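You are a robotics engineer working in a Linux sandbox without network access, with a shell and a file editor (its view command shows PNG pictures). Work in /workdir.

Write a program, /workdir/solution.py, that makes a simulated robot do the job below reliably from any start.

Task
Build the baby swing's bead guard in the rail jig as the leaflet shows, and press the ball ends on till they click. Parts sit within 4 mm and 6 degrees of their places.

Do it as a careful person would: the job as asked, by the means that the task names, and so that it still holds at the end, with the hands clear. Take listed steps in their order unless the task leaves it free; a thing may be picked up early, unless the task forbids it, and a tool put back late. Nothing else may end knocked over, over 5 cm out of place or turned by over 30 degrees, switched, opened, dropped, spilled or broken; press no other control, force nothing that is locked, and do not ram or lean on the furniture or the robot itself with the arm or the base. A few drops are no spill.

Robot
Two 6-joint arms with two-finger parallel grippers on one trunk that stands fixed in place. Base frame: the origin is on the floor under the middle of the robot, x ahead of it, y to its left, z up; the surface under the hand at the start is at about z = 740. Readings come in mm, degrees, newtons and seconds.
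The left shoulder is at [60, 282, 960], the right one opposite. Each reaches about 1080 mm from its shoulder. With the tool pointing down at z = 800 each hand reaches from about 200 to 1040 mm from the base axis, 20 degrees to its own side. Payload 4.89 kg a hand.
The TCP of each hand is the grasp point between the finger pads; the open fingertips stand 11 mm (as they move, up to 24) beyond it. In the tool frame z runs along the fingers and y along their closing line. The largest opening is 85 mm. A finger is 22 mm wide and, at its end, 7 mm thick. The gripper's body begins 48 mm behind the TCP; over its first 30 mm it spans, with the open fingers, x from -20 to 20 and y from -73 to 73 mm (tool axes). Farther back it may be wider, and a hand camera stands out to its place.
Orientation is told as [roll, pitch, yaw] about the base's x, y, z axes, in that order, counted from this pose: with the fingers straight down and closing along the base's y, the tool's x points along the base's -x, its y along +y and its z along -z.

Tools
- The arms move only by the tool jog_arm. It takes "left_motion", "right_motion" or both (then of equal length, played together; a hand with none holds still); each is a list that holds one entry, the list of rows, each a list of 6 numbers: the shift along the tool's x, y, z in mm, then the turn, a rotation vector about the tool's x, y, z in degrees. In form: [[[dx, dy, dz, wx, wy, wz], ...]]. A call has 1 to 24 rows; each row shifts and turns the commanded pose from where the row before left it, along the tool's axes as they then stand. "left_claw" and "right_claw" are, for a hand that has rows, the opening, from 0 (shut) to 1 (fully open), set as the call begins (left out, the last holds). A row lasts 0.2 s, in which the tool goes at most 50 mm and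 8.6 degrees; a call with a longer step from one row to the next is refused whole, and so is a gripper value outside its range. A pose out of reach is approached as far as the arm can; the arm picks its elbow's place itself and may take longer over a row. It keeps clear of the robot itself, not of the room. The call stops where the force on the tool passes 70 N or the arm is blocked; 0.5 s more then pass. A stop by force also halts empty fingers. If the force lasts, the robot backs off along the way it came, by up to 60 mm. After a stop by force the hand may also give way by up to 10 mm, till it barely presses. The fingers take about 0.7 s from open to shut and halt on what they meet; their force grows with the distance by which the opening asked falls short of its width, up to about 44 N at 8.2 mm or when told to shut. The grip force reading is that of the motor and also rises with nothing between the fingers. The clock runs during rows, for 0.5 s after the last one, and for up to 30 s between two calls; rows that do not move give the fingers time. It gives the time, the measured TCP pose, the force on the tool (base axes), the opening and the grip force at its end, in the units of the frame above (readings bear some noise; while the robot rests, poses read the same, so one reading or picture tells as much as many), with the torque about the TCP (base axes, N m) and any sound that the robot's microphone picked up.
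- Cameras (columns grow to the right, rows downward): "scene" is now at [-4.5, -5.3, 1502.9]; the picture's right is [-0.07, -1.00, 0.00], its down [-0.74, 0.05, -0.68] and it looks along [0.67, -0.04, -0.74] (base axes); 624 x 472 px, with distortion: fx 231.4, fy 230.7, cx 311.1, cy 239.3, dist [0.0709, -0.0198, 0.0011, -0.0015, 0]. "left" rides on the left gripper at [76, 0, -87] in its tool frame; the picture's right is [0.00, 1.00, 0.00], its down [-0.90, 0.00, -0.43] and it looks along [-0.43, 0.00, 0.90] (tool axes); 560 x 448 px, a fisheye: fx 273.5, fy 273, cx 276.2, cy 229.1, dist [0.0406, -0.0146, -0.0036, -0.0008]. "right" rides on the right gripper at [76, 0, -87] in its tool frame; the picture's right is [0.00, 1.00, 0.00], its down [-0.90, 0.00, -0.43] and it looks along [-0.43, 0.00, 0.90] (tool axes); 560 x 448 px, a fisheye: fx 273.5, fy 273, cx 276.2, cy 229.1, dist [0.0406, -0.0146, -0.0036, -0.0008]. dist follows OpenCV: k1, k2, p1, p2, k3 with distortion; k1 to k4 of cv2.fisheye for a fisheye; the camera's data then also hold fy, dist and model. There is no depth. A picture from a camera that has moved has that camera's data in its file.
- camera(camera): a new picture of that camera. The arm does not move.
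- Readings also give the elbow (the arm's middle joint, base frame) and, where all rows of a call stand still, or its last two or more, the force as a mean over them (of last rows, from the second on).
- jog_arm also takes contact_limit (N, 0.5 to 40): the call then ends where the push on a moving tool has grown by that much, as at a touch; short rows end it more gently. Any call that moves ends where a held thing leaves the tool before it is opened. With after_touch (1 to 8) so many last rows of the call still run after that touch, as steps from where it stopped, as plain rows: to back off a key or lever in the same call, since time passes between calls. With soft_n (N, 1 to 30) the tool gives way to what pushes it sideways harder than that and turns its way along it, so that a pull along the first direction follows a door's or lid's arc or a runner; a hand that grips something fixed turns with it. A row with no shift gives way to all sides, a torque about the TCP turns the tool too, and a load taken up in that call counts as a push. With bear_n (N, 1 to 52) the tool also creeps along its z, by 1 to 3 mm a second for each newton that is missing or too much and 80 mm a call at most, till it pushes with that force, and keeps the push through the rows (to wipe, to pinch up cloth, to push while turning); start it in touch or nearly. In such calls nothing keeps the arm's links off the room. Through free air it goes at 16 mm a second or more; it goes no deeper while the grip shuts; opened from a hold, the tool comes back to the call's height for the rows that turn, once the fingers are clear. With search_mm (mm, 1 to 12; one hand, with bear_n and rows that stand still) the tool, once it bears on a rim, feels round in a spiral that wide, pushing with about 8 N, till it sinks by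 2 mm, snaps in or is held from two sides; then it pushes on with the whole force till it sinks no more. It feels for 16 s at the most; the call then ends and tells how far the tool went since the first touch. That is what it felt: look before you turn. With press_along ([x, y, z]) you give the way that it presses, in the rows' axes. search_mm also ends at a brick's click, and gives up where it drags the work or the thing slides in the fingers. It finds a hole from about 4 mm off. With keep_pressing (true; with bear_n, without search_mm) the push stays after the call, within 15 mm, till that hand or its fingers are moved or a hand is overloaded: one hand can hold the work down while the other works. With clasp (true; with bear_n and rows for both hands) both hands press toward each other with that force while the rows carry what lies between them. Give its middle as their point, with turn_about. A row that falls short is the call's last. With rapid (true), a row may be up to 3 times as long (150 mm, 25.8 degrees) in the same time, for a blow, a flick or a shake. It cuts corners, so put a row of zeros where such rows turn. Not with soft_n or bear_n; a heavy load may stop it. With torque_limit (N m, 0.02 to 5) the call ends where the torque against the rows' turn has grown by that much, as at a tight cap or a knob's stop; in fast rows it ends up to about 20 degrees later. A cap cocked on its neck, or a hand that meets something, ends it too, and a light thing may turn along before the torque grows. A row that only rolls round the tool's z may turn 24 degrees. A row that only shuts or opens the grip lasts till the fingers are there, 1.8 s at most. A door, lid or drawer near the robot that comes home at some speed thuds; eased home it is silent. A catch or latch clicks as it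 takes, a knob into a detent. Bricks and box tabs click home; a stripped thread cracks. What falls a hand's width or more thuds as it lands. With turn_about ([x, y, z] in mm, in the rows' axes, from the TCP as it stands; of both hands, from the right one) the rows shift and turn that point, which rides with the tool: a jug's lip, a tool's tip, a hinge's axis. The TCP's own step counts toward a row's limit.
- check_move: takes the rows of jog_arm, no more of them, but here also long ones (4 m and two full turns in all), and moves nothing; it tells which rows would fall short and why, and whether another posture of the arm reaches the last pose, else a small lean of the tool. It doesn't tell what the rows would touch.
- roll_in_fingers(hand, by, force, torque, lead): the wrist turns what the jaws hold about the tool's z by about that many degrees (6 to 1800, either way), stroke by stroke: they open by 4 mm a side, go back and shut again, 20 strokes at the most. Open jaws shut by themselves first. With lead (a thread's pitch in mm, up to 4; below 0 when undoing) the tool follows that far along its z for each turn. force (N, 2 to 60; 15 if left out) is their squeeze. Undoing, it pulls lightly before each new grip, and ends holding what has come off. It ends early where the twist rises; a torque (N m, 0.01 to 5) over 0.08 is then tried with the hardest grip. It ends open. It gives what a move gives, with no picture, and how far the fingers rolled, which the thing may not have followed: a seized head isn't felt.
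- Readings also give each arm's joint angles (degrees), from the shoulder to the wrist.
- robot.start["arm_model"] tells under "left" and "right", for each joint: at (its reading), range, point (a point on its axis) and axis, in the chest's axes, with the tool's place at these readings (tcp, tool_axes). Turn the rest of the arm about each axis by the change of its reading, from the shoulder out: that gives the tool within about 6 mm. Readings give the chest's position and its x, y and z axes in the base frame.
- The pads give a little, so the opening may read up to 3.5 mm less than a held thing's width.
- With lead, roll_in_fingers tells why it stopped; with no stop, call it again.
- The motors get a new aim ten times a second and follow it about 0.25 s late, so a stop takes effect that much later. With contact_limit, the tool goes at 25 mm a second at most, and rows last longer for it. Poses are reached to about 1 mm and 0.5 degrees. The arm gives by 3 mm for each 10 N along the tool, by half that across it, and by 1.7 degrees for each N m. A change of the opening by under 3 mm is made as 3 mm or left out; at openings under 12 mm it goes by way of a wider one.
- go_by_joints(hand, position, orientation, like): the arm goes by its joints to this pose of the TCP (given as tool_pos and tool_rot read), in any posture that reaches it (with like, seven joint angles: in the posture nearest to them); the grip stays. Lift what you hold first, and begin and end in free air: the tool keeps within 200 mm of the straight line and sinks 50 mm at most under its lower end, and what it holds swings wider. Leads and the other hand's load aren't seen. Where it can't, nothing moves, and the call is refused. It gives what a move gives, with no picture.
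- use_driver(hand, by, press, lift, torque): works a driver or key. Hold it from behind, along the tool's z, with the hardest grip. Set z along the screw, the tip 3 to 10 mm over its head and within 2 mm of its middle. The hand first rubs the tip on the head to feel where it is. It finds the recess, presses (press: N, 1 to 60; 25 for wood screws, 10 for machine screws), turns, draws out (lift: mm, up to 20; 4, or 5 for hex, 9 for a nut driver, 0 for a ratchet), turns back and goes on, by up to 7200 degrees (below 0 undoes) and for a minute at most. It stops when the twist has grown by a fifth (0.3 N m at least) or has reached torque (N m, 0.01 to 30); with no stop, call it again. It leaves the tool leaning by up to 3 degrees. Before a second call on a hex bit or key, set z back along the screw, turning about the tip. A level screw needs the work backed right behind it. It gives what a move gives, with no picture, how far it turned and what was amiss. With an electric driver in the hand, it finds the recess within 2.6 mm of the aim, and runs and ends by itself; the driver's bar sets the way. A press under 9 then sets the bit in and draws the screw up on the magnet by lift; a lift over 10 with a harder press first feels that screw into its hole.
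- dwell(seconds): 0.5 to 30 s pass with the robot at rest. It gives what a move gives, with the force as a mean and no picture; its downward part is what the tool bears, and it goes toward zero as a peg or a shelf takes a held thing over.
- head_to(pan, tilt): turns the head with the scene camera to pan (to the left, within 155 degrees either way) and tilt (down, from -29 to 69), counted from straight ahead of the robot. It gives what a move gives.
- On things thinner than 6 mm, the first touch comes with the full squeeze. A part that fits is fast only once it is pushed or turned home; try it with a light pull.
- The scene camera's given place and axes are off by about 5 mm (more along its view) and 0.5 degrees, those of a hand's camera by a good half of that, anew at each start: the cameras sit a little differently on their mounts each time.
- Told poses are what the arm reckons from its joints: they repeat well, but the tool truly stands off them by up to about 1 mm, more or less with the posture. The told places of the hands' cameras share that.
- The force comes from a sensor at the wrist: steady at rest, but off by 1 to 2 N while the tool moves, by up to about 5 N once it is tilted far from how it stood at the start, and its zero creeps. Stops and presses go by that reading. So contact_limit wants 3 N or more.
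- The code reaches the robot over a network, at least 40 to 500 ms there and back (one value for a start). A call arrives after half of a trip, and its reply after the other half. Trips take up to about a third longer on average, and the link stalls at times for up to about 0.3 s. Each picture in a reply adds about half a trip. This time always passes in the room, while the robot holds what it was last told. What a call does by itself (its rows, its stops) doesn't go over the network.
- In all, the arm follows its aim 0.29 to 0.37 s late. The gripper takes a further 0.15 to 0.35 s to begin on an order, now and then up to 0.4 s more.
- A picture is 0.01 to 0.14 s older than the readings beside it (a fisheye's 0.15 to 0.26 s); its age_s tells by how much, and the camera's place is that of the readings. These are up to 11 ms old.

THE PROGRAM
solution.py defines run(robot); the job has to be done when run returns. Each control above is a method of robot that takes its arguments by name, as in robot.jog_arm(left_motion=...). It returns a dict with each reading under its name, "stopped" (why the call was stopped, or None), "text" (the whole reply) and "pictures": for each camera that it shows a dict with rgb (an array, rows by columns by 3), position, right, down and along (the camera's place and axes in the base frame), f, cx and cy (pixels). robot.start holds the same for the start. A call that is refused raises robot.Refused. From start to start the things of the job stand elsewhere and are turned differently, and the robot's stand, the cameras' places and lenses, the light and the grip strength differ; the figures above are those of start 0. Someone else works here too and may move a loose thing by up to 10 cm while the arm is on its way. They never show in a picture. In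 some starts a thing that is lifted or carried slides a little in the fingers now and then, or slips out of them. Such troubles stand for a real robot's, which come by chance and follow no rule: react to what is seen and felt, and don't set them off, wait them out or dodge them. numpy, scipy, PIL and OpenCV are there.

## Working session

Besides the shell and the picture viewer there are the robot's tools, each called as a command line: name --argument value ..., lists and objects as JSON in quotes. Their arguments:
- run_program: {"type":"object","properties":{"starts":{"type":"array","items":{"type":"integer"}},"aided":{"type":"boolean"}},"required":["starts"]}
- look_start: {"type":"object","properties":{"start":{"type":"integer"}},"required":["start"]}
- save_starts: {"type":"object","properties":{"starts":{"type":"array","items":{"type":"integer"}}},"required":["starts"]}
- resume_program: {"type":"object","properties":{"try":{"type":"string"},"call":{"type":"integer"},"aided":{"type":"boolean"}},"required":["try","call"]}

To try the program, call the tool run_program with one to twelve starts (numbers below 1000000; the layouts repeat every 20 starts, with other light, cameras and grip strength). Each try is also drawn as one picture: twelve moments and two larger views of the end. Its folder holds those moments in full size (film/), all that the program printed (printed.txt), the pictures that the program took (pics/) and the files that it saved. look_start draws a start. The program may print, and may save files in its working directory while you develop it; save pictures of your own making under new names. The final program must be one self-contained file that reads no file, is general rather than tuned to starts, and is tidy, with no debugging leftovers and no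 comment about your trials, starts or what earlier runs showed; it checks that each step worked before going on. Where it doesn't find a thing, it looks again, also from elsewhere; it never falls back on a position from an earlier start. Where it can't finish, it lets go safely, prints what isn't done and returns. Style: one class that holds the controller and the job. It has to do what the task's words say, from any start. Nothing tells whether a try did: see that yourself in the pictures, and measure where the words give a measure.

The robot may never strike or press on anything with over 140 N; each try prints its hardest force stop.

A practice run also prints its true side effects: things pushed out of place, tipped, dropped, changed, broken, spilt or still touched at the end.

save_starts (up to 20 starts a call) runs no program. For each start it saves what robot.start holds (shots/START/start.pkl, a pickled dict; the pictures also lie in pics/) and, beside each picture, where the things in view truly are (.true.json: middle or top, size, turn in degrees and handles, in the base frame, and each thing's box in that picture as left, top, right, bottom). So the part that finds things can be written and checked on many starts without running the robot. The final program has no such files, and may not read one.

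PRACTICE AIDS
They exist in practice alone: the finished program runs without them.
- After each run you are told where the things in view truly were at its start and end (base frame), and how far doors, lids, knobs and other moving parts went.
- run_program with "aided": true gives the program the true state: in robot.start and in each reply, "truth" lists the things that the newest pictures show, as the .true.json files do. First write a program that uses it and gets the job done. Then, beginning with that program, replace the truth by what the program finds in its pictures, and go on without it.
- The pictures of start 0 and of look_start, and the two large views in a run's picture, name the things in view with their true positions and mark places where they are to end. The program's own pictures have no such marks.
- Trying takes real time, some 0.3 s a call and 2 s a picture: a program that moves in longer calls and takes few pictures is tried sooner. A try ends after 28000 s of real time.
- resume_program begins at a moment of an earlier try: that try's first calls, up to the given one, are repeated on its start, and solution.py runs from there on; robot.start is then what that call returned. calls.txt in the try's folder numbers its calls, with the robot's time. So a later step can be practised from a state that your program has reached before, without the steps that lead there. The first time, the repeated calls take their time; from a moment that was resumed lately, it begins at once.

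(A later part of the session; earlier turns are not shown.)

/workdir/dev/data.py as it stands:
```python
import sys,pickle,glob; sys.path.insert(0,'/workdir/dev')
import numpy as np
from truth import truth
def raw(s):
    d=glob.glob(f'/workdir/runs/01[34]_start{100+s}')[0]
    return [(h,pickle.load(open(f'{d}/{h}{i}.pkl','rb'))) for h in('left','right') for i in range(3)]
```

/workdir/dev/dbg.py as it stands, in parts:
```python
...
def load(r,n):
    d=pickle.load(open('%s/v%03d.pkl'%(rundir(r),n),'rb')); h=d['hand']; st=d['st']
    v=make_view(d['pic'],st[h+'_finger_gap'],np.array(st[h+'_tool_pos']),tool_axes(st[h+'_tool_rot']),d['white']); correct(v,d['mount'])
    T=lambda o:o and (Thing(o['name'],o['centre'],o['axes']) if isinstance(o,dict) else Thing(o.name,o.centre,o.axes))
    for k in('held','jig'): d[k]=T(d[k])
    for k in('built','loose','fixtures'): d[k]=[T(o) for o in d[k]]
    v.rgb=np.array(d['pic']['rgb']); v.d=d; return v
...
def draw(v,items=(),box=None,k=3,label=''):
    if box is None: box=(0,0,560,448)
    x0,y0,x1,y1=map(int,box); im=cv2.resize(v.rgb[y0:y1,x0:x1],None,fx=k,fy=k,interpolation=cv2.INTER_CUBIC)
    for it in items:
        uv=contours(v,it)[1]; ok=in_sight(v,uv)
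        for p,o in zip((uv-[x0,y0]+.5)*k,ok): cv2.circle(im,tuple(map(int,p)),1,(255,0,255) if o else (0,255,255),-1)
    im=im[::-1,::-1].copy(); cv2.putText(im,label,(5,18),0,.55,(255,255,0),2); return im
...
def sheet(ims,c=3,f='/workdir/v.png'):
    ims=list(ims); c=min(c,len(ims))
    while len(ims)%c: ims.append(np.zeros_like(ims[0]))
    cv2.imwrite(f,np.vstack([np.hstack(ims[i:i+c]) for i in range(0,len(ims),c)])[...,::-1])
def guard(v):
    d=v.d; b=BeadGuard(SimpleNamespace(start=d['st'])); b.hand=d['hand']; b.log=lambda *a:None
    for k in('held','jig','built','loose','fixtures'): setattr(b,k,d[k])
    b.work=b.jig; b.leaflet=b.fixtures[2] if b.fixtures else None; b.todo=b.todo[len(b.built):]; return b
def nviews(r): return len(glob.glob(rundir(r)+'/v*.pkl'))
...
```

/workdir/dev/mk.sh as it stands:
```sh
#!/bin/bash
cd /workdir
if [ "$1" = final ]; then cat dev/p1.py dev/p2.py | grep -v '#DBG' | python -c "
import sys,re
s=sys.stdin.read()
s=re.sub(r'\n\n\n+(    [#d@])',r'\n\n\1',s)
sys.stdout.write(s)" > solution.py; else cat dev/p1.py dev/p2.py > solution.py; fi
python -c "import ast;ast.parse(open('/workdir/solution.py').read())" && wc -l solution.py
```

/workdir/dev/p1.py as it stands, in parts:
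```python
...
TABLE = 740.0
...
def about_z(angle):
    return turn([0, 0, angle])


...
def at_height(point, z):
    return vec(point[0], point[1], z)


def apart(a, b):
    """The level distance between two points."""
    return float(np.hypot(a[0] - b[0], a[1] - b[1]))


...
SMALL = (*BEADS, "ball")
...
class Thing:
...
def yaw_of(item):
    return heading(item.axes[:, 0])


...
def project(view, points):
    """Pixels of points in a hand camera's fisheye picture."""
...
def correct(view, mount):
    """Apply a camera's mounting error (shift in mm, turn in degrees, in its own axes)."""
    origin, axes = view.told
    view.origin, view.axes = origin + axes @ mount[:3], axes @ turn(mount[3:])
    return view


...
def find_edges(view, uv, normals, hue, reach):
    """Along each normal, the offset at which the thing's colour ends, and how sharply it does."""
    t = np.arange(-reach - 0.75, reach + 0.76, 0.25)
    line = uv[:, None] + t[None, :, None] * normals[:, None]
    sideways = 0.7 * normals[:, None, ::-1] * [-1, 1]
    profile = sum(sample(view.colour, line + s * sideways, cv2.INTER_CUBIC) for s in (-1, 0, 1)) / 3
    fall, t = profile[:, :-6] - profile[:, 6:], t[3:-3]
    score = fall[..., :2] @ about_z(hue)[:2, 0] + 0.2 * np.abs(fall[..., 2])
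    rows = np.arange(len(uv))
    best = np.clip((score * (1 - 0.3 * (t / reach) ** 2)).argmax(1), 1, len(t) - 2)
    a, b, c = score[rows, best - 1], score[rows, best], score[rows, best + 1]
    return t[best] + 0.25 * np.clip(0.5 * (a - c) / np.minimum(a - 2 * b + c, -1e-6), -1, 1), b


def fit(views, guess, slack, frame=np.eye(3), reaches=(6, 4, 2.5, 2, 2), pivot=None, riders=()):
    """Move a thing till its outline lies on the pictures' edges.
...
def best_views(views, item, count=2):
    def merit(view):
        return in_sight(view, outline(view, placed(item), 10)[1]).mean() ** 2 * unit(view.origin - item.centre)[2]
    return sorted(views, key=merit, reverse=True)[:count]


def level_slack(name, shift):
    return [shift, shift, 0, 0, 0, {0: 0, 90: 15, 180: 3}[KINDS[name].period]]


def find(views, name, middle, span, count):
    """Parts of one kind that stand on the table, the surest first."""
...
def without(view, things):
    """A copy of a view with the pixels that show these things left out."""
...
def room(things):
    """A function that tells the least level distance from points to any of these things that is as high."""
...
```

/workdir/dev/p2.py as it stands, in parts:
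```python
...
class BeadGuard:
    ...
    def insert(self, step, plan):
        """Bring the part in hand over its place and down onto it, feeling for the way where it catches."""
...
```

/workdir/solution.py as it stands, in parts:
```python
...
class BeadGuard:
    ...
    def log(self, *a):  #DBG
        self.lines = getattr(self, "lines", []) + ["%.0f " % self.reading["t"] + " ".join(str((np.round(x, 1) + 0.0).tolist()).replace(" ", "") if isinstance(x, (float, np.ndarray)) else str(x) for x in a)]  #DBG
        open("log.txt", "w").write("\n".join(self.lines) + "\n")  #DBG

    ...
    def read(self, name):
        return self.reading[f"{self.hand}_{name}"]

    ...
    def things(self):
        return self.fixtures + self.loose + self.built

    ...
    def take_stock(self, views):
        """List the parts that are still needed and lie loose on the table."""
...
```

```bash
cd /workdir; sed -n 1,330p dev/p2.py
```

```text
# ---------------------------------------------------------------- the robot

STILL = [0.0] * 6
HIGH = 1050
SEATED = TABLE + 25   # the middle of the dark rail in the jig


class Setback(Exception):
    """A step went wrong in a way that a fresh look may mend."""


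def assembly():
    """The leaflet's steps: each part, its place along the jig and the height of its middle."""
    steps = [("dark rail", 0, SEATED)] + [("spindle", along, TABLE + 90.5) for along in HOLES]
    tops = dict.fromkeys(HOLES, SEATED + 13)
    for layer in LAYERS:
        for name, along in zip(layer, HOLES):
            steps.append((name, along, tops[along] + KINDS[name].middle))
            tops[along] += 2 * KINDS[name].middle
    return steps + [("pale rail", 0, tops[0] + 10)] + [("ball", along, TABLE + 163.5) for along in HOLES]


def along_y(item):
    """The same thing, with its long axis pointing to the robot's left."""
    return Thing(item.name, item.centre, about_z(90 + wrap(yaw_of(item) - 90, 180)))


def hull_points(item):
    solid = np.vstack(KINDS[item.name].solids)
    return placed(item, [block(*zip(solid.min(0), solid.max(0)))])[0]


class BeadGuard:
    def __init__(self, robot):
        self.robot, self.reading = robot, robot.start
        self.hand, self.held, self.last_plan, self.clicked = "left", None, None, False
        self.mount, self.white = {hand: np.zeros(6) for hand in SIDE}, dict.fromkeys(SIDE)
        self.jig = self.work = self.leaflet = None
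        self.fixtures, self.loose, self.built = [], [], []
        self.todo, self.surveys = assembly(), 0

    def log(self, *a):  #DBG
        self.lines = getattr(self, "lines", []) + ["%.0f " % self.reading["t"] + " ".join(str((np.round(x, 1) + 0.0).tolist()).replace(" ", "") if isinstance(x, (float, np.ndarray)) else str(x) for x in a)]  #DBG
        open("log.txt", "w").write("\n".join(self.lines) + "\n")  #DBG

    def dump(self, name, **kw):  #DBG
        import pickle  #DBG
        self.count = getattr(self, "count", 0) + 1  #DBG
        t = lambda o: o and dict(vars(o))  #DBG
        pickle.dump(dict(kw, hand=self.hand, st={k: v for k, v in self.reading.items() if k != "pictures"}, mount=self.mount[self.hand], white=self.white[self.hand], held=t(self.held), built=list(map(t, self.built)), loose=list(map(t, self.loose)), fixtures=list(map(t, self.fixtures)), jig=t(self.jig)), open("%s%03d.pkl" % (name, self.count), "wb"))  #DBG

    # ---- readings

    def read(self, name):
        return self.reading[f"{self.hand}_{name}"]

    def pose(self):
        return vec(*self.read("tool_pos"), *self.read("tool_rot"))

    def things(self):
        return self.fixtures + self.loose + self.built

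    def look(self):
        picture, pose = self.robot.camera(camera=self.hand), self.pose()
        self.dump("v", pic=picture["pictures"][self.hand], truth=picture.get("truth"))  #DBG
        self.log("  view", self.count)  #DBG
        view = make_view(picture["pictures"][self.hand], self.read("finger_gap"), pose[:3], tool_axes(pose[3:]),
                         self.white[self.hand])
        self.white[self.hand] = view.white
        return correct(view, self.mount[self.hand])

    # ---- motion

    def jog(self, rows, gap=None, **options):
        """Play rows with the hand in use; returns why they were stopped, if they were."""
        if gap is not None:
            options[f"{self.hand}_claw"] = float(np.clip(gap / 85, 0, 1))
        self.reading = self.robot.jog_arm(**{f"{self.hand}_motion": [rows]}, **options)
        self.clicked |= "snap" in str(self.reading.get("heard"))
        if self.reading.get("heard") or self.reading["stopped"]: self.log("  heard", self.reading.get("heard"), str(self.reading["stopped"])[:90], self.pose(), self.read("ft_force"), self.read("finger_gap"))  #DBG
        if self.held and gap is None and self.read("finger_gap") < 0.5 * KINDS[self.held.name].width:
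            name, self.held = self.held.name, None
            raise Setback(f"the {name} slipped out of the fingers")
        return self.reading["stopped"]

    def line(self, goal, step, rest=0, gap=None, **options):
        start = self.pose()
        change = goal - start
        count = int(np.ceil(max(np.linalg.norm(change[:3]) / step, np.linalg.norm(change[3:]) / 7.5, 1)))
        axes = [tool_axes(start[3:] + change[3:] * i / count) for i in range(count + 1)]
        rows = [[*map(float, a.T @ change[:3] / count), *map(float, Rotation.from_matrix(a.T @ b).as_rotvec(degrees=True))]
                for a, b in zip(axes, axes[1:])] + [STILL] * rest
        for first in range(0, len(rows), 24):
            stopped = self.jog(rows[first:first + 24], gap, **options)
            if stopped:
                return stopped

    def move(self, goal, gap=None, rest=0):
        """Go straight to a pose through free air."""
        stopped = self.line(goal, 35 if self.held else 45, rest, gap)
        if stopped or np.linalg.norm(self.pose()[:3] - goal[:3]) > 20:
            raise Setback(f"the {self.hand} hand did not get to its place ({stopped or 'out of reach'})")

    def settle(self, goal):
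        """Go to a pose as exactly as the arm can."""
        for _ in range(4):
            self.move(goal, rest=2)
            error = np.abs(self.pose() - goal)
            if error[:2].max() < 0.65 and error[3:].max() < 0.45:
                break

    def lower(self, z, force=6):
        """Go down gently; tells whether something was touched on the way."""
        return bool(self.line(at_level(self.pose(), z), 5, contact_limit=force))

    def rise(self, z):
        if z > self.pose()[2] + 2:
            self.move(at_level(self.pose(), z))

    def press(self, force, rows=6, **options):
        down = -tool_axes(self.pose()[3:])[2]
        self.jog([STILL] * rows, bear_n=force, press_along=list(map(float, down)), **options)

    def press_down(self, force):
        """Push with a force, then come up till the tool no longer pushes."""
        unloaded = self.read("ft_force")[2]
        self.press(force)
        self.log("  pressed", force, self.pose(), self.read("ft_force"), self.clicked)  #DBG
        for _ in range(8):
            push = self.read("ft_force")[2] - unloaded
            if push < 2.5:
                break
            self.line(raised(self.pose(), push / 1.8), 45, rest=2)

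    def grip(self, gap):
        self.jog([STILL] * 2, gap)

    def travel(self, goal, gap=None):
        """Go to a pose by the shortest way that is in reach and clear of everything known."""
        start, distance = self.pose(), room(self.things())
        points = gripper_points(round(max(gap or 0, self.read("finger_gap"))))
        if self.held:
            points = np.vstack([points, hull_points(self.held)])

        def length(path):
            return sum(np.abs(b - a).max() for a, b in zip([start] + path, path)) + 0.01 * path[0][2]

        def trouble(path):
            legs = [np.linspace(a, b, int(np.abs(b - a).max() / 12) + 2) for a, b in zip([start] + path, path)]
            free = min(distance(in_pose(points, raised(pose, -8))) for pose in np.vstack(legs[1:-1]))
            return 3 * max(25 - free, 0) ** 2 + 100 * sum(stretch(self.hand, pose) == np.inf for pose in np.vstack(legs))

        hub = (start + goal) / 2
        hub[0] = min(hub[0], self.jig.centre[0] - 150)
        ways = [[at_level(pose, z) for pose in (start, *via, goal)] + [goal]
                for z in sorted({start[2], goal[2], 860, 935, 960, 1000, HIGH}) if z >= min(goal[2], 860) for via in ([], [hub])]
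        least = np.inf
        for way in sorted(ways, key=length):
            if length(way) < least and (cost := length(way) + trouble(way)) < least:
                least, path = cost, way
        self.log("  travel", len(path), "z", path[0][2], "cost", float(least - length(path)), goal)  #DBG
        for pose in path[:-1]:
            if min(np.abs(pose - self.pose()).max(), np.abs(pose - goal).max()) > 2:
                self.move(pose, gap)
        self.move(goal, gap, rest=2)

    def park(self):
        goal = tool_pose((500, 480 * SIDE[self.hand], HIGH))
        if self.jig:
            self.travel(goal)
        else:
            self.rise(HIGH)
            self.move(goal)

    def hands(self):
        return sorted(SIDE, key=lambda hand: hand != self.hand)

    def use(self, hand):
        if hand != self.hand:
            self.park()
            self.hand = hand

    def view_from(self, point, yaw=0.0):
        """A picture from a point, with the tool leaning as little as reach allows."""
        poses = [tool_pose(point + vec(back, 0, 0), yaw, lean) for back in range(0, -301, -50) for lean in (0, 12, 24)]
        self.travel(next((pose for pose in poses if stretch(self.hand, pose) < 800), poses[-1]))
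        return self.look()

    # ---- finding things

    def find_jig(self):
        self.use("right")
        self.rise(HIGH)
        views = []
        for x, y in ((560, -20), (700, -150), (450, 80), (450, -300)):
            self.move(tool_pose((x, y, HIGH)), 85, rest=2)
            views.append(self.look())
            found = find(views, "jig", (650, 0), 400, 1)
            if found and found[0].quality > 0.3:
                return self.set_jig(found[0], views)
        raise Setback("the jig was not found")

    def set_jig(self, jig, views):
        self.work = self.jig = along_y(jig)
        self.leaflet = find_leaflet(views, self.jig)
        self.fixtures = [self.jig, Thing("plate", self.jig.centre, self.jig.axes), self.leaflet]

    def overview(self):
        """Pictures of the whole table by each hand, from other places each time."""
        shift = 45 * about_z(130 * self.surveys)[:, 0] * (self.surveys > 0)
        self.surveys += 1
        views = {}
        for hand in self.hands():
            self.use(hand)
            views[hand] = [self.view_from(at_height(self.jig.centre + shift + vec(x, y * SIDE[hand], 0), HIGH))
                           for x, y in ((-170, 110), (40, 110), (120, 340), (-130, 330))]
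        return views

    def take_stock(self, views):
        """List the parts that are still needed and lie loose on the table."""
        if not self.built:
            jigs = find(views, "jig", self.jig.centre, 120, 1)
            self.set_jig(jigs[0] if jigs and jigs[0].quality > 0.3 else self.jig, views)
        views = [without(view, [self.leaflet] + self.built) for view in views]
        self.fixtures, self.loose = self.fixtures[:3], []
        needed = [name for name, _, _ in self.todo]
        for name in ("stand", "dark rail", "pale rail", *SMALL):
            count = 1 if name == "stand" else needed.count(name)
            for item in find(views, name, self.jig.centre, 540, count) if count else ():
                if count and item.quality > 0.15 and room(self.things())(at_height(item.centre, TABLE)[None]) > 6:
                    (self.fixtures if name == "stand" else self.loose).append(item)
                    count -= 1
                    self.log("  found", name, item.centre, yaw_of(item), "q %.2f" % item.quality)  #DBG
        for stand in self.fixtures[3:] if "spindle" in needed else ():
            guesses = [Thing("spindle", at_height(stand.centre + along * stand.axes[:, 0], TABLE + 81.5)) for along in (-45, 0, 45)]
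            fits = [(fit(views, guess, level_slack("spindle", 3)).support, guess) for guess in guesses]
            self.log("  spindles", [round(f[0], 2) for f in fits])  #DBG
            self.loose += [guess for _, guess in sorted(fits, key=lambda f: -f[0])[:needed.count("spindle")]]

    def survey(self):
        self.take_stock(sum(self.overview().values(), []))

    def calibrate_cameras(self):
        """Survey the table, then look at a free bead from all sides to learn how each camera sits on its hand."""
        views = self.overview()
        self.take_stock(sum(views.values(), []))
        beads, distance = [item for item in self.loose if item.name in BEADS], room(self.things())
        stations = [vec(0, 0, 85, 0, 0, yaw) for yaw in (0, 90, -90)]
        stations += [vec(x, y, z, 0, 0, 0) for x, y, z in ((50, 80, 130), (50, -80, 130), (-50, 0, 170))]
        for hand in self.hands():
            self.use(hand)
            tours = [[tool_pose(bead.centre) + station for station in stations] for bead in beads]
            tours.sort(key=lambda tour: sum(min(comfort(hand, pose, 950, distance, 85), 500) for pose in tour)
                       + apart(tour[0], self.jig.centre + vec(-50, 120 * SIDE[hand], 0)) / 50)
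            for tour in tours[:3]:
                close = []
                for pose in tour:
                    if comfort(hand, pose, 950, distance, 85) < 30:
                        self.travel(pose, 85)
                        close.append(self.look())
                mount = calibrate(views[hand] + close, beads, self.mount[hand])
                if mount is not None:
                    self.mount[hand] = mount
                    break
        self.take_stock([correct(view, self.mount[hand]) for hand in SIDE for view in views[hand]])

    def unhidden(self, view, item):
        """A view without what stands before a thing."""
        level = min(top_of(item), bottom_of(item) + 25)
        others = [other for other in self.built if other is not item and top_of(other) > level + 1]
        return without(view, others + ([self.in_hand()] if self.held else []))

    def measure(self, views, item, slack=4):
        """Where a thing is, close to where it is thought to be; None if the pictures don't show it there."""
        found = fit([self.unhidden(view, item) for view in views], item, level_slack(item.name, slack),
                    reaches=(10, 6, 4, 2.5, 2, 2) if slack > 2 else (4, 2.5, 2, 2))
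        self.log("  measure", item.name, found.centre, "d", (found.centre - item.centre)[:2], yaw_of(found), "sup %.2f seen %.2f match %.2f" % (found.support, found.seen, found.match))  #DBG
        least = 0.35 if item.name == "spindle" else 0.55
        return found if found.support > least and found.seen > 0.1 and found.match > 0.25 else None

    def sight(self, view):
        """Measure where the work stands, with the hand that is about to add to it."""
        parts = [item for item in self.built if item.name not in BEADS] + [item for item in self.built if item.name in BEADS][-3:]
        riders = [(self.unhidden(view, item), item) for item in parts or [self.jig]]
        found = fit([], self.jig, [2, 2, 0, 0, 0, 0.5], reaches=(5, 3, 2, 2), riders=riders)
        self.log("  sight", found.centre, yaw_of(found), "sup %.2f seen %.2f" % (found.support, found.seen))  #DBG
        if found.support > 0.35:
            self.work = found
        return found.support > 0.35

    def in_place(self, part, views):
        """A part as it is seen at its place in the work, or None. In doubt, it is looked at from the front."""
        for aside in (None, 40, -50):
            if aside:
                views = [self.view_from(at_height(part.centre, part.centre[2] + 70) + vec(-110, aside, 0))]
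            found = self.measure(views, part, 2) if views else None
            if found and apart(found.centre, part.centre) < 4:
                return found

    # ---- taking parts

    def in_hand(self):
        pose = self.pose()
        return Thing(self.held.name, in_pose(self.held.centre, pose), tool_axes(pose[3:]) @ self.held.axes)

    def hold(self, item):
        pose = self.pose()
        axes = tool_axes(pose[3:])
        self.held = Thing(item.name, (item.centre - pose[:3]) @ axes, axes.T @ item.axes)

    def check_hold(self, view, slack):
        """Measure how the part sits between the fingers."""
        found = fit([view], self.in_hand(), slack, view.tool, (8, 5, 3, 2, 2), pivot=view.tcp + 12 * view.tool[:, 2])
        before = self.held  #DBG
        if found.support > 0.5:
            self.hold(found)
        self.log("  hold", self.held.centre, "d", self.held.centre - before.centre, Rotation.from_matrix(self.held.axes @ before.axes.T).as_rotvec(degrees=True), "sup %.2f seen %.2f gap %.1f" % (found.support, found.seen, self.read("finger_gap")))  #DBG

    def plan(self, goal, items, later=()):
        """The easiest move that brings one of these parts to the goal."""
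        things = self.things() + list(later)
        beside = [other for other in things if top_of(other) > bottom_of(goal) + 2 and apart(other.centre, goal.centre) > 20]
        around_goal = room(beside + [self.leaflet])
        plans = [plan_move(item, goal, room([other for other in things if other is not item]), around_goal) for item in items]
        return min(plans, key=lambda plan: plan.cost, default=SimpleNamespace(cost=np.inf))

    def pick(self, plan):
        item, width, self.last_plan = plan.item, KINDS[plan.item.name].width, plan
```

```bash
cd /workdir; sed -n 331,760p dev/p2.py
```

```text
        self.use(plan.hand)

        def grasp():
            period = KINDS[item.name].period
            yaw = plan.yaw + (wrap(yaw_of(item) - plan.yaw, period) if period else 0)
            return grasp_pose(item, yaw, plan.lean, plan.shift)

        views = []
        if "rail" in item.name:   # from the side, both of its ends show
            views.append(self.view_from(at_height(item.centre, 940), wrap(yaw_of(item) + 90, 180)))
        if item.name == "spindle":   # from the side, it shows against the table rather than its stand
            self.travel(raised(grasp(), 60) + vec(0, 90, 0, 0, 0, 0), plan.gap)
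            views.append(self.look())
        self.travel(raised(grasp(), 60), plan.gap)
        item = self.measure(views + [self.look()], item, 2 if item.name == "spindle" else 4)
        if not item or apart(item.centre, plan.item.centre) > 10:
            raise Setback(f"the {plan.item.name} is not where it was")
        pose = grasp()
        self.settle(raised(pose, 60 if item.name == "spindle" else 32))
        if self.lower(pose[2]):
            raise Setback(f"the fingers met something beside the {item.name}")
        self.grip(0)
        if not width - 3.5 < self.read("finger_gap") < width + 2:
            self.grip(plan.gap)
            raise Setback(f"the {item.name} did not come between the fingers")
        self.loose.remove(plan.item)
        self.hold(item)
        self.held.centre[1] = 0
        if item.name != "spindle":
            self.check_hold(self.look(), [2, 0.3, 0, 0, 0, 1.0 if KINDS[item.name].period else 0])
        self.rise(pose[2] + 45)

    # ---- setting parts down

    def pose_for(self, goal, plan, z):
        """The pose in which the part in hand stands upright over its goal, with its middle at a height."""
        axes = tool_axes([0, -plan.lean, plan.last_yaw])
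        upright = (axes @ self.held.axes)[:, 2]
        axes = turn(np.degrees(np.cross(upright, UP))) @ axes
        period = KINDS[goal.name].period
        if period:
            axes = about_z(wrap(yaw_of(goal) - heading(axes @ self.held.axes[:, 0]), period)) @ axes
        angles = Rotation.from_matrix(axes @ TOOL_AT_REST).as_euler("xyz", degrees=True)
        return vec(*(at_height(goal.centre, z) - axes @ self.held.centre), *angles)

    def let_go(self, gap):
        self.held = None
        self.grip(gap)

    def goal(self, step, base=None):
        (name, along, z), base = step, base or self.work
        return Thing(name, at_height(base.centre + along * base.axes[:, 0], z), base.axes)

    def insert(self, step, plan):
        """Bring the part in hand over its place and down onto it, feeling for the way where it catches."""
        name, _, z = step
        entry = {"dark rail": TABLE + 26, "spindle": SEATED + 13}.get(name, TABLE + 164) + z - bottom_of(self.goal(step))
        for _ in range(3):
            self.travel(self.pose_for(self.goal(step), plan, entry + 18))
            view = self.look()
            self.check_hold(view, [2, 0.3, 2, 0.5, 3, 0.5 if KINDS[name].period else 0])
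            if "rail" not in name:
                self.sight(view)
            self.settle(self.pose_for(self.goal(step), plan, entry + 8))
            home = self.pose_for(self.goal(step), plan, z)[2]
            lowest = max(home - 4, LOWEST_ON_SPINDLE) if name in BEADS else home - 4
            for push in range(4):
                if push > 1:
                    self.press(8, 2, search_mm=push + 1)
                    self.log("  searched", self.pose(), self.reading["text"].split("first touch")[-1][:40].replace("\n", " "))  #DBG
                self.lower(lowest, 9 if push else 6)
                self.log("  lowered", push, self.pose(), "home", home, "lowest", lowest)  #DBG
                if self.pose()[2] < lowest + (12 if name == "ball" else 10):
                    return
            self.rise(self.pose_for(self.goal(step), plan, entry + 18)[2])
        raise Setback(f"the {name} does not go in")

    def put_down(self, plan, spot):
        self.travel(self.pose_for(spot, plan, spot.centre[2] + 35))
        self.check_hold(self.look(), [2, 0.3, 2, 0.5, 3, 0])
        self.settle(self.pose_for(spot, plan, spot.centre[2] + 15))
        self.lower(self.pose()[2] - 20)
        self.let_go(plan.gap)
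        self.loose.append(spot)
        self.rise(self.pose()[2] + 50)

    def free_spot(self, item):
        """An open place on the table for a part, near to where it is."""
        distance = room([other for other in self.things() if other is not item])
        shape = hull_points(Thing(item.name, (0, 0, 0), self.jig.axes)) * [1, 1, 0]
        spots = at_height(self.jig.centre, TABLE) + box(range(-220, -90, 15), range(-280, 281, 15), [0])
        spot = max(spots, key=lambda spot: min(distance(spot + shape), 50) - apart(spot, item.centre) / 40)
        return Thing(item.name, at_height(spot, TABLE + KINDS[item.name].middle), self.jig.axes)

    def make_room(self):
        """Move the small parts that the finished work would hem in."""
        later = [self.goal(step) for step in self.todo if step[0] != "ball"]
        for item in [item for item in self.loose if item.name in SMALL and apart(item.centre, self.jig.centre) < 220]:
            spot = self.free_spot(item)
            now, then = self.plan(spot, [item]), self.plan(spot, [item], later)
            if then.cost > now.cost + 25:
                self.log("MOVE", item.name, item.centre, now.cost, then.cost, spot.centre)  #DBG
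                self.pick(now)
                self.put_down(now, spot)

    # ---- the leaflet's steps

    def fetch(self, step):
        """Take the part for a step, fit it and draw the hand back."""
        name = step[0]
        plan = self.plan(self.goal(step), [item for item in self.loose if item.name == name])
        if plan.cost == np.inf:
            raise Setback(f"no {name} is in sight and in reach")
        self.log("STEP", step[:2], plan.hand, "cost %.0f yaw %.0f/%.0f lean %d shift %d gap %d" % (plan.cost, plan.yaw, plan.last_yaw, plan.lean, plan.shift, plan.gap), plan.item.centre)  #DBG
        self.use(plan.hand)
        if "rail" in name and not self.sight(self.view_from(at_height(self.jig.centre, 950))):
            raise Setback("the jig is not where it was")
        self.pick(plan)
        self.insert(step, plan)
        if name == "ball" and not self.clicked:
            self.press_down(22)
        self.let_go(plan.gap)
        self.move(at_level(self.pose(), 950 if self.built else 880), rest=2)

    def over(self, part, tips, yaw):
        """A pose in reach of the hand in use, or else the other, with the shut fingertips at a height over a part."""
        for hand, lean in product(self.hands(), (0, 12, 24)):
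            pose = tool_pose(at_height(part.centre, tips) - finger_reach(0) * tool_axes([0, -lean, yaw])[:, 2], yaw, lean)
            if stretch(hand, at_level(pose, 960)) < 800:
                self.use(hand)
                return pose
        raise Setback(f"the {part.name} is out of reach")

    def press_home(self, step):
        """Press on a ball's top till it clicks."""
        for force in (26, 32, 40):
            if self.clicked:
                return
            self.travel(self.over(self.goal(step), TABLE + 205, 0), 0)
            self.sight(self.look())
            self.settle(self.over(self.goal(step), TABLE + 190, 0))
            self.lower(self.pose()[2] - 18)
            self.press_down(force)
            self.rise(965)
        if not self.clicked:
            raise Setback("the ball does not click")

    def square_up(self, part, found):
        """Turn a cube square to the rail by shutting the fingers on it."""
        for _ in range(3):
            if found is None or abs(wrap(yaw_of(found) - yaw_of(self.work), 90)) < 3.5:
                return
            pose = self.over(found, bottom_of(part) + 15, yaw_of(self.work) - 90)
            self.log("  SQUARE", yaw_of(found))  #DBG
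            self.travel(at_level(pose, 950), 50)
            self.settle(at_level(pose, 935))
            if not self.lower(max(pose[2], LOWEST_ON_SPINDLE)):
                self.grip(0)
                self.grip(50)
            self.move(at_level(pose, 950), rest=2)
            found = self.in_place(part, [self.look()])

    def do_step(self, step, again):
        part = self.goal(step, self.jig)
        found = again and self.in_place(part, [])
        if not found:
            if again:
                self.survey()
            self.clicked = False
            self.fetch(step)
            found = self.in_place(part, [self.look()])
        if not found:
            raise Setback(f"the {part.name} is not seen in its place")
        if part.name == "red cube":
            self.square_up(part, found)
        if part.name == "ball":
            self.press_home(step)
        self.built.append(part)
        self.todo.remove(step)

    def prepare(self, again):
        self.find_jig()
        self.calibrate_cameras()
        self.make_room()

    def free_hand(self):
        """Lay down what the hand holds and lift it clear."""
        if self.held:
            self.rise(950)
            self.put_down(self.last_plan, self.free_spot(self.in_hand()))
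        self.rise(900)

    def persist(self, action):
        """Try something till it works; the action is told whether it has failed before."""
        for attempt in range(6):
            try:
                if attempt:
                    self.free_hand()
                return action(attempt > 0)
            except (Setback, self.robot.Refused) as setback:
                print(f"Setback: {setback}.")
                self.log("SETBACK", setback)  #DBG
        raise Setback("giving up")

    def build(self):
        with suppress(Setback):
            self.persist(self.prepare)
            while self.todo:
                self.persist(partial(self.do_step, self.todo[0]))
        with suppress(Setback, self.robot.Refused):
            self.free_hand()
        with suppress(Setback, self.robot.Refused):
            self.park()
        print("Not fitted: " + ", ".join(step[0] for step in self.todo) if self.todo else "The bead guard is built.")


def run(robot):
    BeadGuard(robot).build()
```

```bash
cd /workdir; cat dev/t2.py; echo ------; cat dev/t3.py; echo ------; cat dev/dbg.py; echo -----; grep -h "spindles" runs/019_*/log.txt | head -50
```

```text
import sys,time; sys.path.insert(0,'/workdir/dev'); sys.path.insert(0,'/workdir')
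from data import raw
from solution import *
def mk(h,d,w=None): return make_view(d['pic'],d['st'][h+'_finger_gap'],np.array(d['st'][h+'_tool_pos']),tool_axes(d['st'][h+'_tool_rot']),w)
for s in map(int,sys.argv[1:]):
    t0=time.time()
    R=raw(s); W={'left':mk(*R[1]).white,'right':mk(*R[4]).white}; V=[mk(h,d,W[h]) for h,d in R]
    b=BeadGuard(SimpleNamespace(start=R[0][1]['st'])); b.log=lambda *a:None
    b.set_jig(find(V,'jig',(650,0),400,1)[0],V); b.take_stock(V); line=[len(b.loose),len(b.fixtures)]
    later=[b.goal(st) for st in b.todo if st[0]!='ball']
    for item in [i for i in b.loose if i.name in (*BEADS,'ball') and apart(i.centre,b.jig.centre)<220]:
        sp=b.free_spot(item); now,then=b.plan(sp,[item]),b.plan(sp,[item],later)
        if then.cost>now.cost+25: line.append('MOVE %s %.0f %.0f'%(item.name,now.cost,then.cost)); b.loose=[i for i in b.loose if i is not item]+[sp]
    for st in list(b.todo):
        p=b.plan(b.goal(st),[i for i in b.loose if i.name==st[0]])
        if p.cost==np.inf: line.append('NONE '+st[0]); continue
        if p.cost>20: line.append('%s %s c%.0f y%.0f/%.0f l%d s%d g%d;'%(st[0][:6],p.hand[0],p.cost,p.yaw,p.last_yaw,p.lean,p.shift,p.gap))
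        b.loose=[i for i in b.loose if i is not p.item]; b.built.append(b.goal(st))
    print(s,*line,'%.0fs'%(time.time()-t0),flush=True)
------
from dbg import *
for r in sorted(glob.glob('/workdir/runs/018*')):
    o=[]
    for n in range(22,nviews(r)+1):
        v=load(r,n); b=guard(v)
        if b.held and b.built and v.tcp[2]>880 and 'rail' not in b.held.name or r.endswith('t4') and n in(88,97):
            if not b.built: continue
            b.sight(v); tr=[t for t in v.d['truth'] if 'dark' in t['name']]
            if tr: o.append([*(b.work.centre[:2]-tr[0]['centre'][:2]),yaw_of(b.work)-90,getattr(b.work,'support',0)])
    o=np.array(o); print(r[-7:],len(o),abs(o[:,:3]).max(0).round(1),o[:,3].round(2).tolist())
------
import sys,pickle,glob; sys.path.insert(0,'/workdir')
from solution import *
def rundir(r): return glob.glob('/workdir/runs/*%s'%r)[-1] if '/' not in r else r
def load(r,n):
    d=pickle.load(open('%s/v%03d.pkl'%(rundir(r),n),'rb')); h=d['hand']; st=d['st']
    v=make_view(d['pic'],st[h+'_finger_gap'],np.array(st[h+'_tool_pos']),tool_axes(st[h+'_tool_rot']),d['white']); correct(v,d['mount'])
    T=lambda o:o and (Thing(o['name'],o['centre'],o['axes']) if isinstance(o,dict) else Thing(o.name,o.centre,o.axes))
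    for k in('held','jig'): d[k]=T(d[k])
    for k in('built','loose','fixtures'): d[k]=[T(o) for o in d[k]]
    v.rgb=np.array(d['pic']['rgb']); v.d=d; return v
def held(v):
    h=v.d['held']; return Thing(h.name,v.tcp+v.tool@h.centre,v.tool@h.axes)
def draw(v,items=(),box=None,k=3,label=''):
    if box is None: box=(0,0,560,448)
    x0,y0,x1,y1=map(int,box); im=cv2.resize(v.rgb[y0:y1,x0:x1],None,fx=k,fy=k,interpolation=cv2.INTER_CUBIC)
    for it in items:
        uv=contours(v,it)[1]; ok=in_sight(v,uv)
        for p,o in zip((uv-[x0,y0]+.5)*k,ok): cv2.circle(im,tuple(map(int,p)),1,(255,0,255) if o else (0,255,255),-1)
    im=im[::-1,::-1].copy(); cv2.putText(im,label,(5,18),0,.55,(255,255,0),2); return im
def around(v,it,r=70):
    c=np.clip(project(v,it.centre),[r,r],[560-r,448-r]); return (c[0]-r,c[1]-r,int(c[0]-r)+2*r,int(c[1]-r)+2*r)
def sheet(ims,c=3,f='/workdir/v.png'):
    ims=list(ims); c=min(c,len(ims))
    while len(ims)%c: ims.append(np.zeros_like(ims[0]))
    cv2.imwrite(f,np.vstack([np.hstack(ims[i:i+c]) for i in range(0,len(ims),c)])[...,::-1])
def guard(v):
    d=v.d; b=BeadGuard(SimpleNamespace(start=d['st'])); b.hand=d['hand']; b.log=lambda *a:None
    for k in('held','jig','built','loose','fixtures'): setattr(b,k,d[k])
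    b.work=b.jig; b.leaflet=b.fixtures[2] if b.fixtures else None; b.todo=b.todo[len(b.built):]; return b
def nviews(r): return len(glob.glob(rundir(r)+'/v*.pkl'))
if __name__=='__main__':
    sheet([draw(load(sys.argv[1],int(n)),k=1,label=n) for n in sys.argv[2:]])
-----
28   spindles [0.36, 0.29, 0.44]
86   spindles [0.5, 0.52, 0.47]
30   spindles [0.49, 0.35, 0.32]
96   spindles [0.61, 0.71, 0.71]
223   spindles [0.65, 0.67, 0.2]
407   spindles [0.61, 0.25, 0.23]
611   spindles [0.27, 0.19, 0.21]
665   spindles [0.22, 0.18, 0.24]
718   spindles [0.23, 0.24, 0.24]
27   spindles [0.44, 0.46, 0.63]
88   spindles [0.56, 0.56, 0.68]
38   spindles [0.6, 0.56, 0.53]
114   spindles [0.66, 0.66, 0.59]
36   spindles [0.5, 0.52, 0.58]
103   spindles [0.52, 0.51, 0.57]
166   spindles [0.53, 0.55, 0.56]
33   spindles [0.52, 0.53, 0.61]
97   spindles [0.6, 0.56, 0.69]
33   spindles [0.26, 0.21, 0.31]
111   spindles [0.46, 0.48, 0.54]
295   spindles [0.15, 0.15, 0.51]
32   spindles [0.29, 0.38, 0.42]
93   spindles [0.5, 0.51, 0.58]
32   spindles [0.43, 0.47, 0.4]
98   spindles [0.49, 0.53, 0.55]
30   spindles [0.6, 0.59, 0.57]
94   spindles [0.62, 0.64, 0.64]
38   spindles [0.71, 0.66, 0.73]
118   spindles [0.69, 0.7, 0.75]
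31   spindles [0.48, 0.4, 0.43]
93   spindles [0.65, 0.56, 0.63]
```

```bash
cd /workdir; cat dev/t6.py; echo ------; cat dev/data.py; echo -----; cat dev/truth.py; ls runs | tail -30; du -sh runs; df -h /workdir | tail -1
```

```text
from dbg import *
import solution,re,collections
NEG=float(sys.argv[1])
def fe(view, uv, normals, hue, reach):
    t = np.arange(-reach - 0.75, reach + 0.76, 0.25)
    line = uv[:, None] + t[None, :, None] * normals[:, None]
    sideways = 0.7 * normals[:, None, ::-1] * [-1, 1]
    profile = sum(sample(view.colour, line + s * sideways, cv2.INTER_CUBIC) for s in (-1, 0, 1)) / 3
    fall, t = profile[:, :-6] - profile[:, 6:], t[3:-3]
    f=fall[..., :2] @ about_z(hue)[:2, 0]
    score = np.maximum(f,-NEG*f if NEG>=0 else f) + 0.2 * np.abs(fall[..., 2])
    rows = np.arange(len(uv))
    best = np.clip((score * (1 - 0.3 * (t / reach) ** 2)).argmax(1), 1, len(t) - 2)
    a, b, c = score[rows, best - 1], score[rows, best], score[rows, best + 1]
    return t[best] + 0.25 * np.clip(0.5 * (a - c) / np.minimum(a - 2 * b + c, -1e-6), -1, 1), b
solution.find_edges=fe
from t4 import true_held
R=collections.defaultdict(list); A=assembly()
for r in sorted(glob.glob('/workdir/runs/01[89]*')):
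    if r.endswith('t12'): continue
    log=[l for l in open(r+'/log.txt').read().split('\n') if 'travel' not in l]; last=None
    for i,l in enumerate(log):
        m=re.match(r'\d+ +view (\d+)',l)
        if not m: continue
        n=int(m.group(1)); nx=log[i+1]
        if ' hold ' in nx:
            v=load(r,n); b=guard(v)
            if v.tcp[2]<800: continue
            t=true_held(v); name=b.held.name; b.check_hold(v,[2, 0.3, 2, 0.5, 3, 0.5 if KINDS[name].period else 0])
            if t: R['hold '+name].append(((t['centre']-v.tcp-[0,0,1.7*(name=='ball')])@v.tool-b.held.centre)[0])
            tr=[t for t in v.d['truth'] if 'dark' in t['name']]
            if b.built and tr and 'rail' not in name: b.sight(v); R['sight'].append(apart(b.work.centre,tr[0]['centre']))
        elif ' measure ' in nx and ('lowered' in log[i-1] or 'pressed' in log[i-1]):
            v=load(r,n); b=guard(v)
            if '018' in r: b.todo=A[len(b.built)-1:]; b.built=b.built[:-1]
            k=len(b.built); p=b.goal(A[k],b.jig)
            F=lambda p: fit([b.unhidden(v,p)],p,level_slack(p.name,2),reaches=(4,2.5,2,2))
            f=F(p); R['in '+p.name].append(f.support); R['inmatch '+p.name].append(f.match)
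            b.built.append(p)
            for j in range(k+1,min(k+4,20)):
                if j==k+1 or (j==k+3 and 4<=j<16):
                    q=b.goal(A[j],b.jig); f=F(q)
                    if f.seen>.1: R['out '+q.name].append(f.support*(f.match>.25))
        elif 'measure spindle' in nx and '821.5' in nx:
            v=load(r,n); b=guard(v); c=eval(nx.split()[3]); g=min(b.loose,key=lambda o:apart(o.centre,c))
            f=fit([load(r,n-1),v],g,level_slack('spindle',2),reaches=(4,2.5,2,2)); R['pick spindle'].append(f.support)
for k in sorted(R):
    a=np.array(R[k])
    if k.startswith('hold') or k=='sight': print(k,'mean %.2f sd %.2f max %.1f'%(a.mean(),a.std(),abs(a).max()),end='; ')
print()
for k in sorted(R):
    if k.startswith('in '): print('%-16s'%k,np.percentile(R[k],[0,10,50]).round(2),'match min %.2f'%min(R['inmatch '+k[3:]]),'absent',np.percentile(R.get('out '+k[3:],[0]),[50,90,100]).round(2))
print('pick spindle',np.percentile(R['pick spindle'],[0,10,50]).round(2))
------
import sys,pickle,glob; sys.path.insert(0,'/workdir/dev')
import numpy as np
from truth import truth
def raw(s):
    d=glob.glob(f'/workdir/runs/01[34]_start{100+s}')[0]
    return [(h,pickle.load(open(f'{d}/{h}{i}.pkl','rb'))) for h in('left','right') for i in range(3)]
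-----
import json
def truth(s):
    th={}
    for c in ['scene','left','right']:
        for t in json.load(open(f'/workdir/shots/{s}/pics/000_{c}.true.json'))['things']:
            th[(t['name'],tuple(t['centre']))]=t
    return list(th.values())
014_start113
014_start114
014_start115
014_start116
014_start117
014_start118
014_start119
015_start6
016_start0
017_start0
017_start1
017_start2
018_start11
018_start3
018_start4
018_start5
018_start6
018_start7
019_start10
019_start12
019_start13
019_start14
019_start15
019_start16
019_start17
019_start18
019_start19
019_start21
019_start8
019_start9
3.0G	runs
/dev/vda        252G  4.4G   77G   6% /
```

```bash
cd /workdir; cp solution.py dev/sol_019.py; python - <<'E'
s=open('dev/p1.py').read()
s=s.replace("""    score = fall[..., :2] @ about_z(hue)[:2, 0] + 0.2 * np.abs(fall[..., 2])
""","""    fading = fall[..., :2] @ about_z(hue)[:2, 0]
    score = np.maximum(fading, -0.6 * fading) + 0.2 * np.abs(fall[..., 2])
""")
open('dev/p1.py','w').write(s)
E
dev/mk.sh; cat > dev/t7.py <<'E'
from dbg import *
import solution,json,re
def survey_views(r):
    n0=[int(l.split()[-1]) for l in open(r+'/log.txt') if ' view ' in l]
    V=[load(r,n) for n in range(2,10)]
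    late=load(r,26); m={late.d['hand']:late.d['mount']}
    for n in range(20,nviews(r)+1,4):
        d=pickle.load(open('%s/v%03d.pkl'%(r,n),'rb')); m[d['hand']]=d['mount']
        if len(m)==2 and n>24: break
    for v in V: correct(v,m.get(v.d['hand'],np.zeros(6)))
    return V
if __name__=='__main__':
  for r in sorted(glob.glob('/workdir/runs/01[89]*'))[int(sys.argv[1])::2]:
    V=survey_views(r); b=guard(V[0]); T={}
    for v in V:
        for t in v.d['truth']: T[(t['name'],tuple(np.round(t['centre'][:2])))]=t
    L=load(r,nviews(r)); dr=[t for n in (nviews(r)-1,nviews(r)-8,40,50) for t in load(r,min(n,nviews(r))).d['truth'] if 'dark' in t['name']][0]
    b.loose=[]; b.take_stock(V); j1=b.jig
    j2=fit(best_views(V,j1,4),j1,level_slack('jig',4))
    errs=[(min(apart(i.centre,t['centre']) for t in T.values()),i) for i in b.loose]
    print(r[-7:],'jig',(j1.centre-dr['centre'])[:2].round(1),(j2.centre-dr['centre'])[:2].round(1),'n',len(b.loose),'maxerr %.1f'%max(e for e,_ in errs),'minq %.2f'%min(getattr(i,'quality',1) for i in b.loose),end=' ')
    # best false candidates
    W=[without(v,[b.leaflet]) for v in V]; worst=[]
    for name in ("dark rail","pale rail",*SMALL):
        for it in find(W,name,b.jig.centre,540,sum(s[0]==name for s in b.todo)):
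            if room(b.things())(at_height(it.centre,TABLE)[None])>6: worst.append((round(it.quality,2),name))
    print('false',sorted(worst)[-2:],flush=True)
E
cd dev; (python t7.py 0 > /tmp/a.txt 2>&1 & python t7.py 1 > /tmp/b.txt 2>&1; wait); cat /tmp/a.txt /tmp/b.txt
```

```text
1121 solution.py
start11 jig [-2.7 -0.7] [-1.7 -0.8] n 20 maxerr 82.2 minq 0.63 false [(np.float32(0.08), 'ball'), (np.float32(0.17), 'ball')]
_start4 jig [ 0.  -0.9] [ 0.4 -0.8] n 20 maxerr 107.2 minq 0.40 false [(np.float32(0.06), 'dark rail'), (np.float32(0.15), 'ball')]
_start6 jig [-1.8 -0.7] [-0.3  0.6] n 20 maxerr 141.4 minq 0.54 false [(np.float32(0.05), 'pale rail'), (np.float32(0.17), 'ball')]
start10 jig [ 0.7 -1.2] [ 0.6 -1. ] n 20 maxerr 118.3 minq 0.61 false [(np.float32(0.16), 'ball'), (np.float32(0.24), 'ball')]
start13 jig [ 1.2 -1.7] [ 1.2 -1.3] n 20 maxerr 147.8 minq 0.61 false [(np.float32(0.07), 'pale rail'), (np.float32(0.15), 'ball')]
Traceback (most recent call last):
  File "/workdir/dev/t7.py", line 18, in <module>
    b.loose=[]; b.take_stock(V); j1=b.jig
                ~~~~~~~~~~~~^^^
  File "/workdir/solution.py", line 797, in take_stock
    jigs = find(views, "jig", self.jig.centre, 120, 1)
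                              ^^^^^^^^^^^^^^^
AttributeError: 'NoneType' object has no attribute 'centre'
_start3 jig [ 0.8 -2.1] [ 0.7 -1.6] n 20 maxerr 106.0 minq 0.49 false [(np.float32(0.11), 'ball'), (np.float32(0.25), 'ball')]
_start5 jig [-0.8 -0.9] [-0.9 -0.5] n 20 maxerr 91.9 minq 0.62 false [(np.float32(0.06), 'ball'), (np.float32(0.22), 'ball')]
_start7 jig [-1.4 -0.4] [-1.4 -0.3] n 20 maxerr 169.2 minq 0.43 false [(np.float32(0.12), 'ball'), (np.float32(0.17), 'ball')]
start12 jig [-1.4 -7.2] [-0.4 -6.8] n 20 maxerr 130.3 minq 0.28 false [(np.float32(0.09), 'ball'), (np.float32(0.18), 'ball')]
start14 jig [-0.2  0.4] [0.3 0.6] n 20 maxerr 173.7 minq 0.61 false [(np.float32(0.06), 'dark rail'), (np.float32(0.24), 'ball')]
Traceback (most recent call last):
  File "/workdir/dev/t7.py", line 18, in <module>
    b.loose=[]; b.take_stock(V); j1=b.jig
                ~~~~~~~~~~~~^^^
  File "/workdir/solution.py", line 797, in take_stock
    jigs = find(views, "jig", self.jig.centre, 120, 1)
                              ^^^^^^^^^^^^^^^
AttributeError: 'NoneType' object has no attribute 'centre'
```

```bash
cd /workdir/dev; cat > /tmp/x.py <<'E'
import sys; sys.path.insert(0,'/workdir/dev')
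from t7 import *
r='/workdir/runs/019_start12'
V=survey_views(r); b=guard(V[0]); b.loose=[]; b.take_stock(V)
print(b.jig.centre,yaw_of(b.jig),[ (t['name'],t['centre']) for v in V for t in v.d['truth'] if 'jig' in t['name']][:1])
print([(i.name,round(i.quality,2)) for i in b.loose if hasattr(i,'quality')])
for v in V:
    for dy in (-7,0,7):
        f=fit([v],Thing('jig',b.jig.centre+[0,dy+7,0],b.jig.axes),level_slack('jig',5)); print((f.centre-b.jig.centre)[:2].round(1),'%.2f %.2f'%(f.support,f.seen),end=' | ')
    print()
bv=best_views(V,b.jig,2)
def bx(v):
    c=project(v,b.jig.centre); x0=np.clip(c[0]-150,0,260); y0=np.clip(c[1]-60,0,328); return (x0,y0,int(x0)+300,int(y0)+120)
sheet([draw(v,[b.jig],bx(v),4) for v in bv],1)
E
python /tmp/x.py; head -12 ../runs/019_start15/log.txt; head -12 ../runs/019_start16/log.txt
```

```text
[598.60203053  23.80123205 759.        ] 90.008228712555 []
[('dark rail', np.float32(0.75)), ('pale rail', np.float32(0.28)), ('blue barrel', np.float32(0.84)), ('blue barrel', np.float32(0.82)), ('blue barrel', np.float32(0.81)), ('green disc', np.float32(0.77)), ('green disc', np.float32(0.61)), ('plain barrel', np.float32(0.88)), ('plain barrel', np.float32(0.78)), ('plain barrel', np.float32(0.66)), ('red cube', np.float32(0.81)), ('red cube', np.float32(0.73)), ('red cube', np.float32(0.72)), ('yellow disc', np.float32(0.35)), ('ball', np.float32(0.86)), ('ball', np.float32(0.85)), ('ball', np.float32(0.81))]
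[ 0.3 -0.5] 0.98 0.89 | [ 0.3 -0.4] 0.98 0.89 | [ 0.3 10.8] 0.53 0.93 | 
[-0.3  0.5] 0.83 1.00 | [-0.3  0.5] 0.84 1.00 | [ 0.5 12.6] 0.41 1.00 | 
[0.5 0.6] 0.98 0.89 | [0.5 0.7] 0.98 0.89 | [0.5 0.7] 0.98 0.89 | 
[ 0.6 -0.2] 0.96 0.97 | [ 0.6 -0.2] 0.96 0.97 | [ 0.6 -0.1] 0.96 0.97 | 
[1.7 5.5] 0.86 0.86 | [1.7 5.6] 0.85 0.86 | [1.7 5.8] 0.83 0.86 | 
[1.8 6.6] 0.80 1.00 | [1.8 6.7] 0.80 1.00 | [1.8 6.7] 0.82 1.00 | 
[0.9 6.2] 0.82 0.94 | [0.9 6.3] 0.84 0.94 | [0.9 6.3] 0.82 0.94 | 
[1.3 5.5] 0.88 0.98 | [1.2 5.6] 0.88 0.98 | [1.2 5.8] 0.88 0.98 | 
6   view 1
9   view 2
9   travel 3 z 1050.0 cost 0.0 [431.6,-133.1,1050.0,0.0,0.0,0.0]
12   view 3
12   travel 3 z 1048.8 cost 0.0 [641.6,-133.1,1050.0,0.0,0.0,0.0]
15   view 4
15   travel 3 z 1050.0 cost 0.0 [721.6,-363.1,1050.0,0.0,0.0,0.0]
18   view 5
18   travel 3 z 1050.0 cost 0.0 [471.6,-353.1,1050.0,0.0,0.0,0.0]
21   view 6
21   travel 3 z 1048.8 cost 0.0 [500.0,-480.0,1050.0,0.0,0.0,0.0]
24   travel 3 z 1049.9 cost 0.0 [431.6,86.9,1050.0,0.0,0.0,0.0]
6   view 1
8   view 2
8   travel 3 z 1048.9 cost 0.0 [431.6,-78.5,1050.0,0.0,0.0,0.0]
12   view 3
12   travel 3 z 1050.0 cost 0.0 [641.6,-78.5,1050.0,0.0,0.0,0.0]
14   view 4
14   travel 3 z 1050.0 cost 0.0 [721.6,-308.5,1050.0,0.0,0.0,0.0]
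17   view 5
17   travel 3 z 1049.6 cost 0.0 [471.6,-298.5,1050.0,0.0,0.0,0.0]
20   view 6
20   travel 3 z 1049.7 cost 0.0 [500.0,-480.0,1050.0,0.0,0.0,0.0]
22   travel 3 z 1050.0 cost 0.0 [431.6,141.5,1050.0,0.0,0.0,0.0]
```

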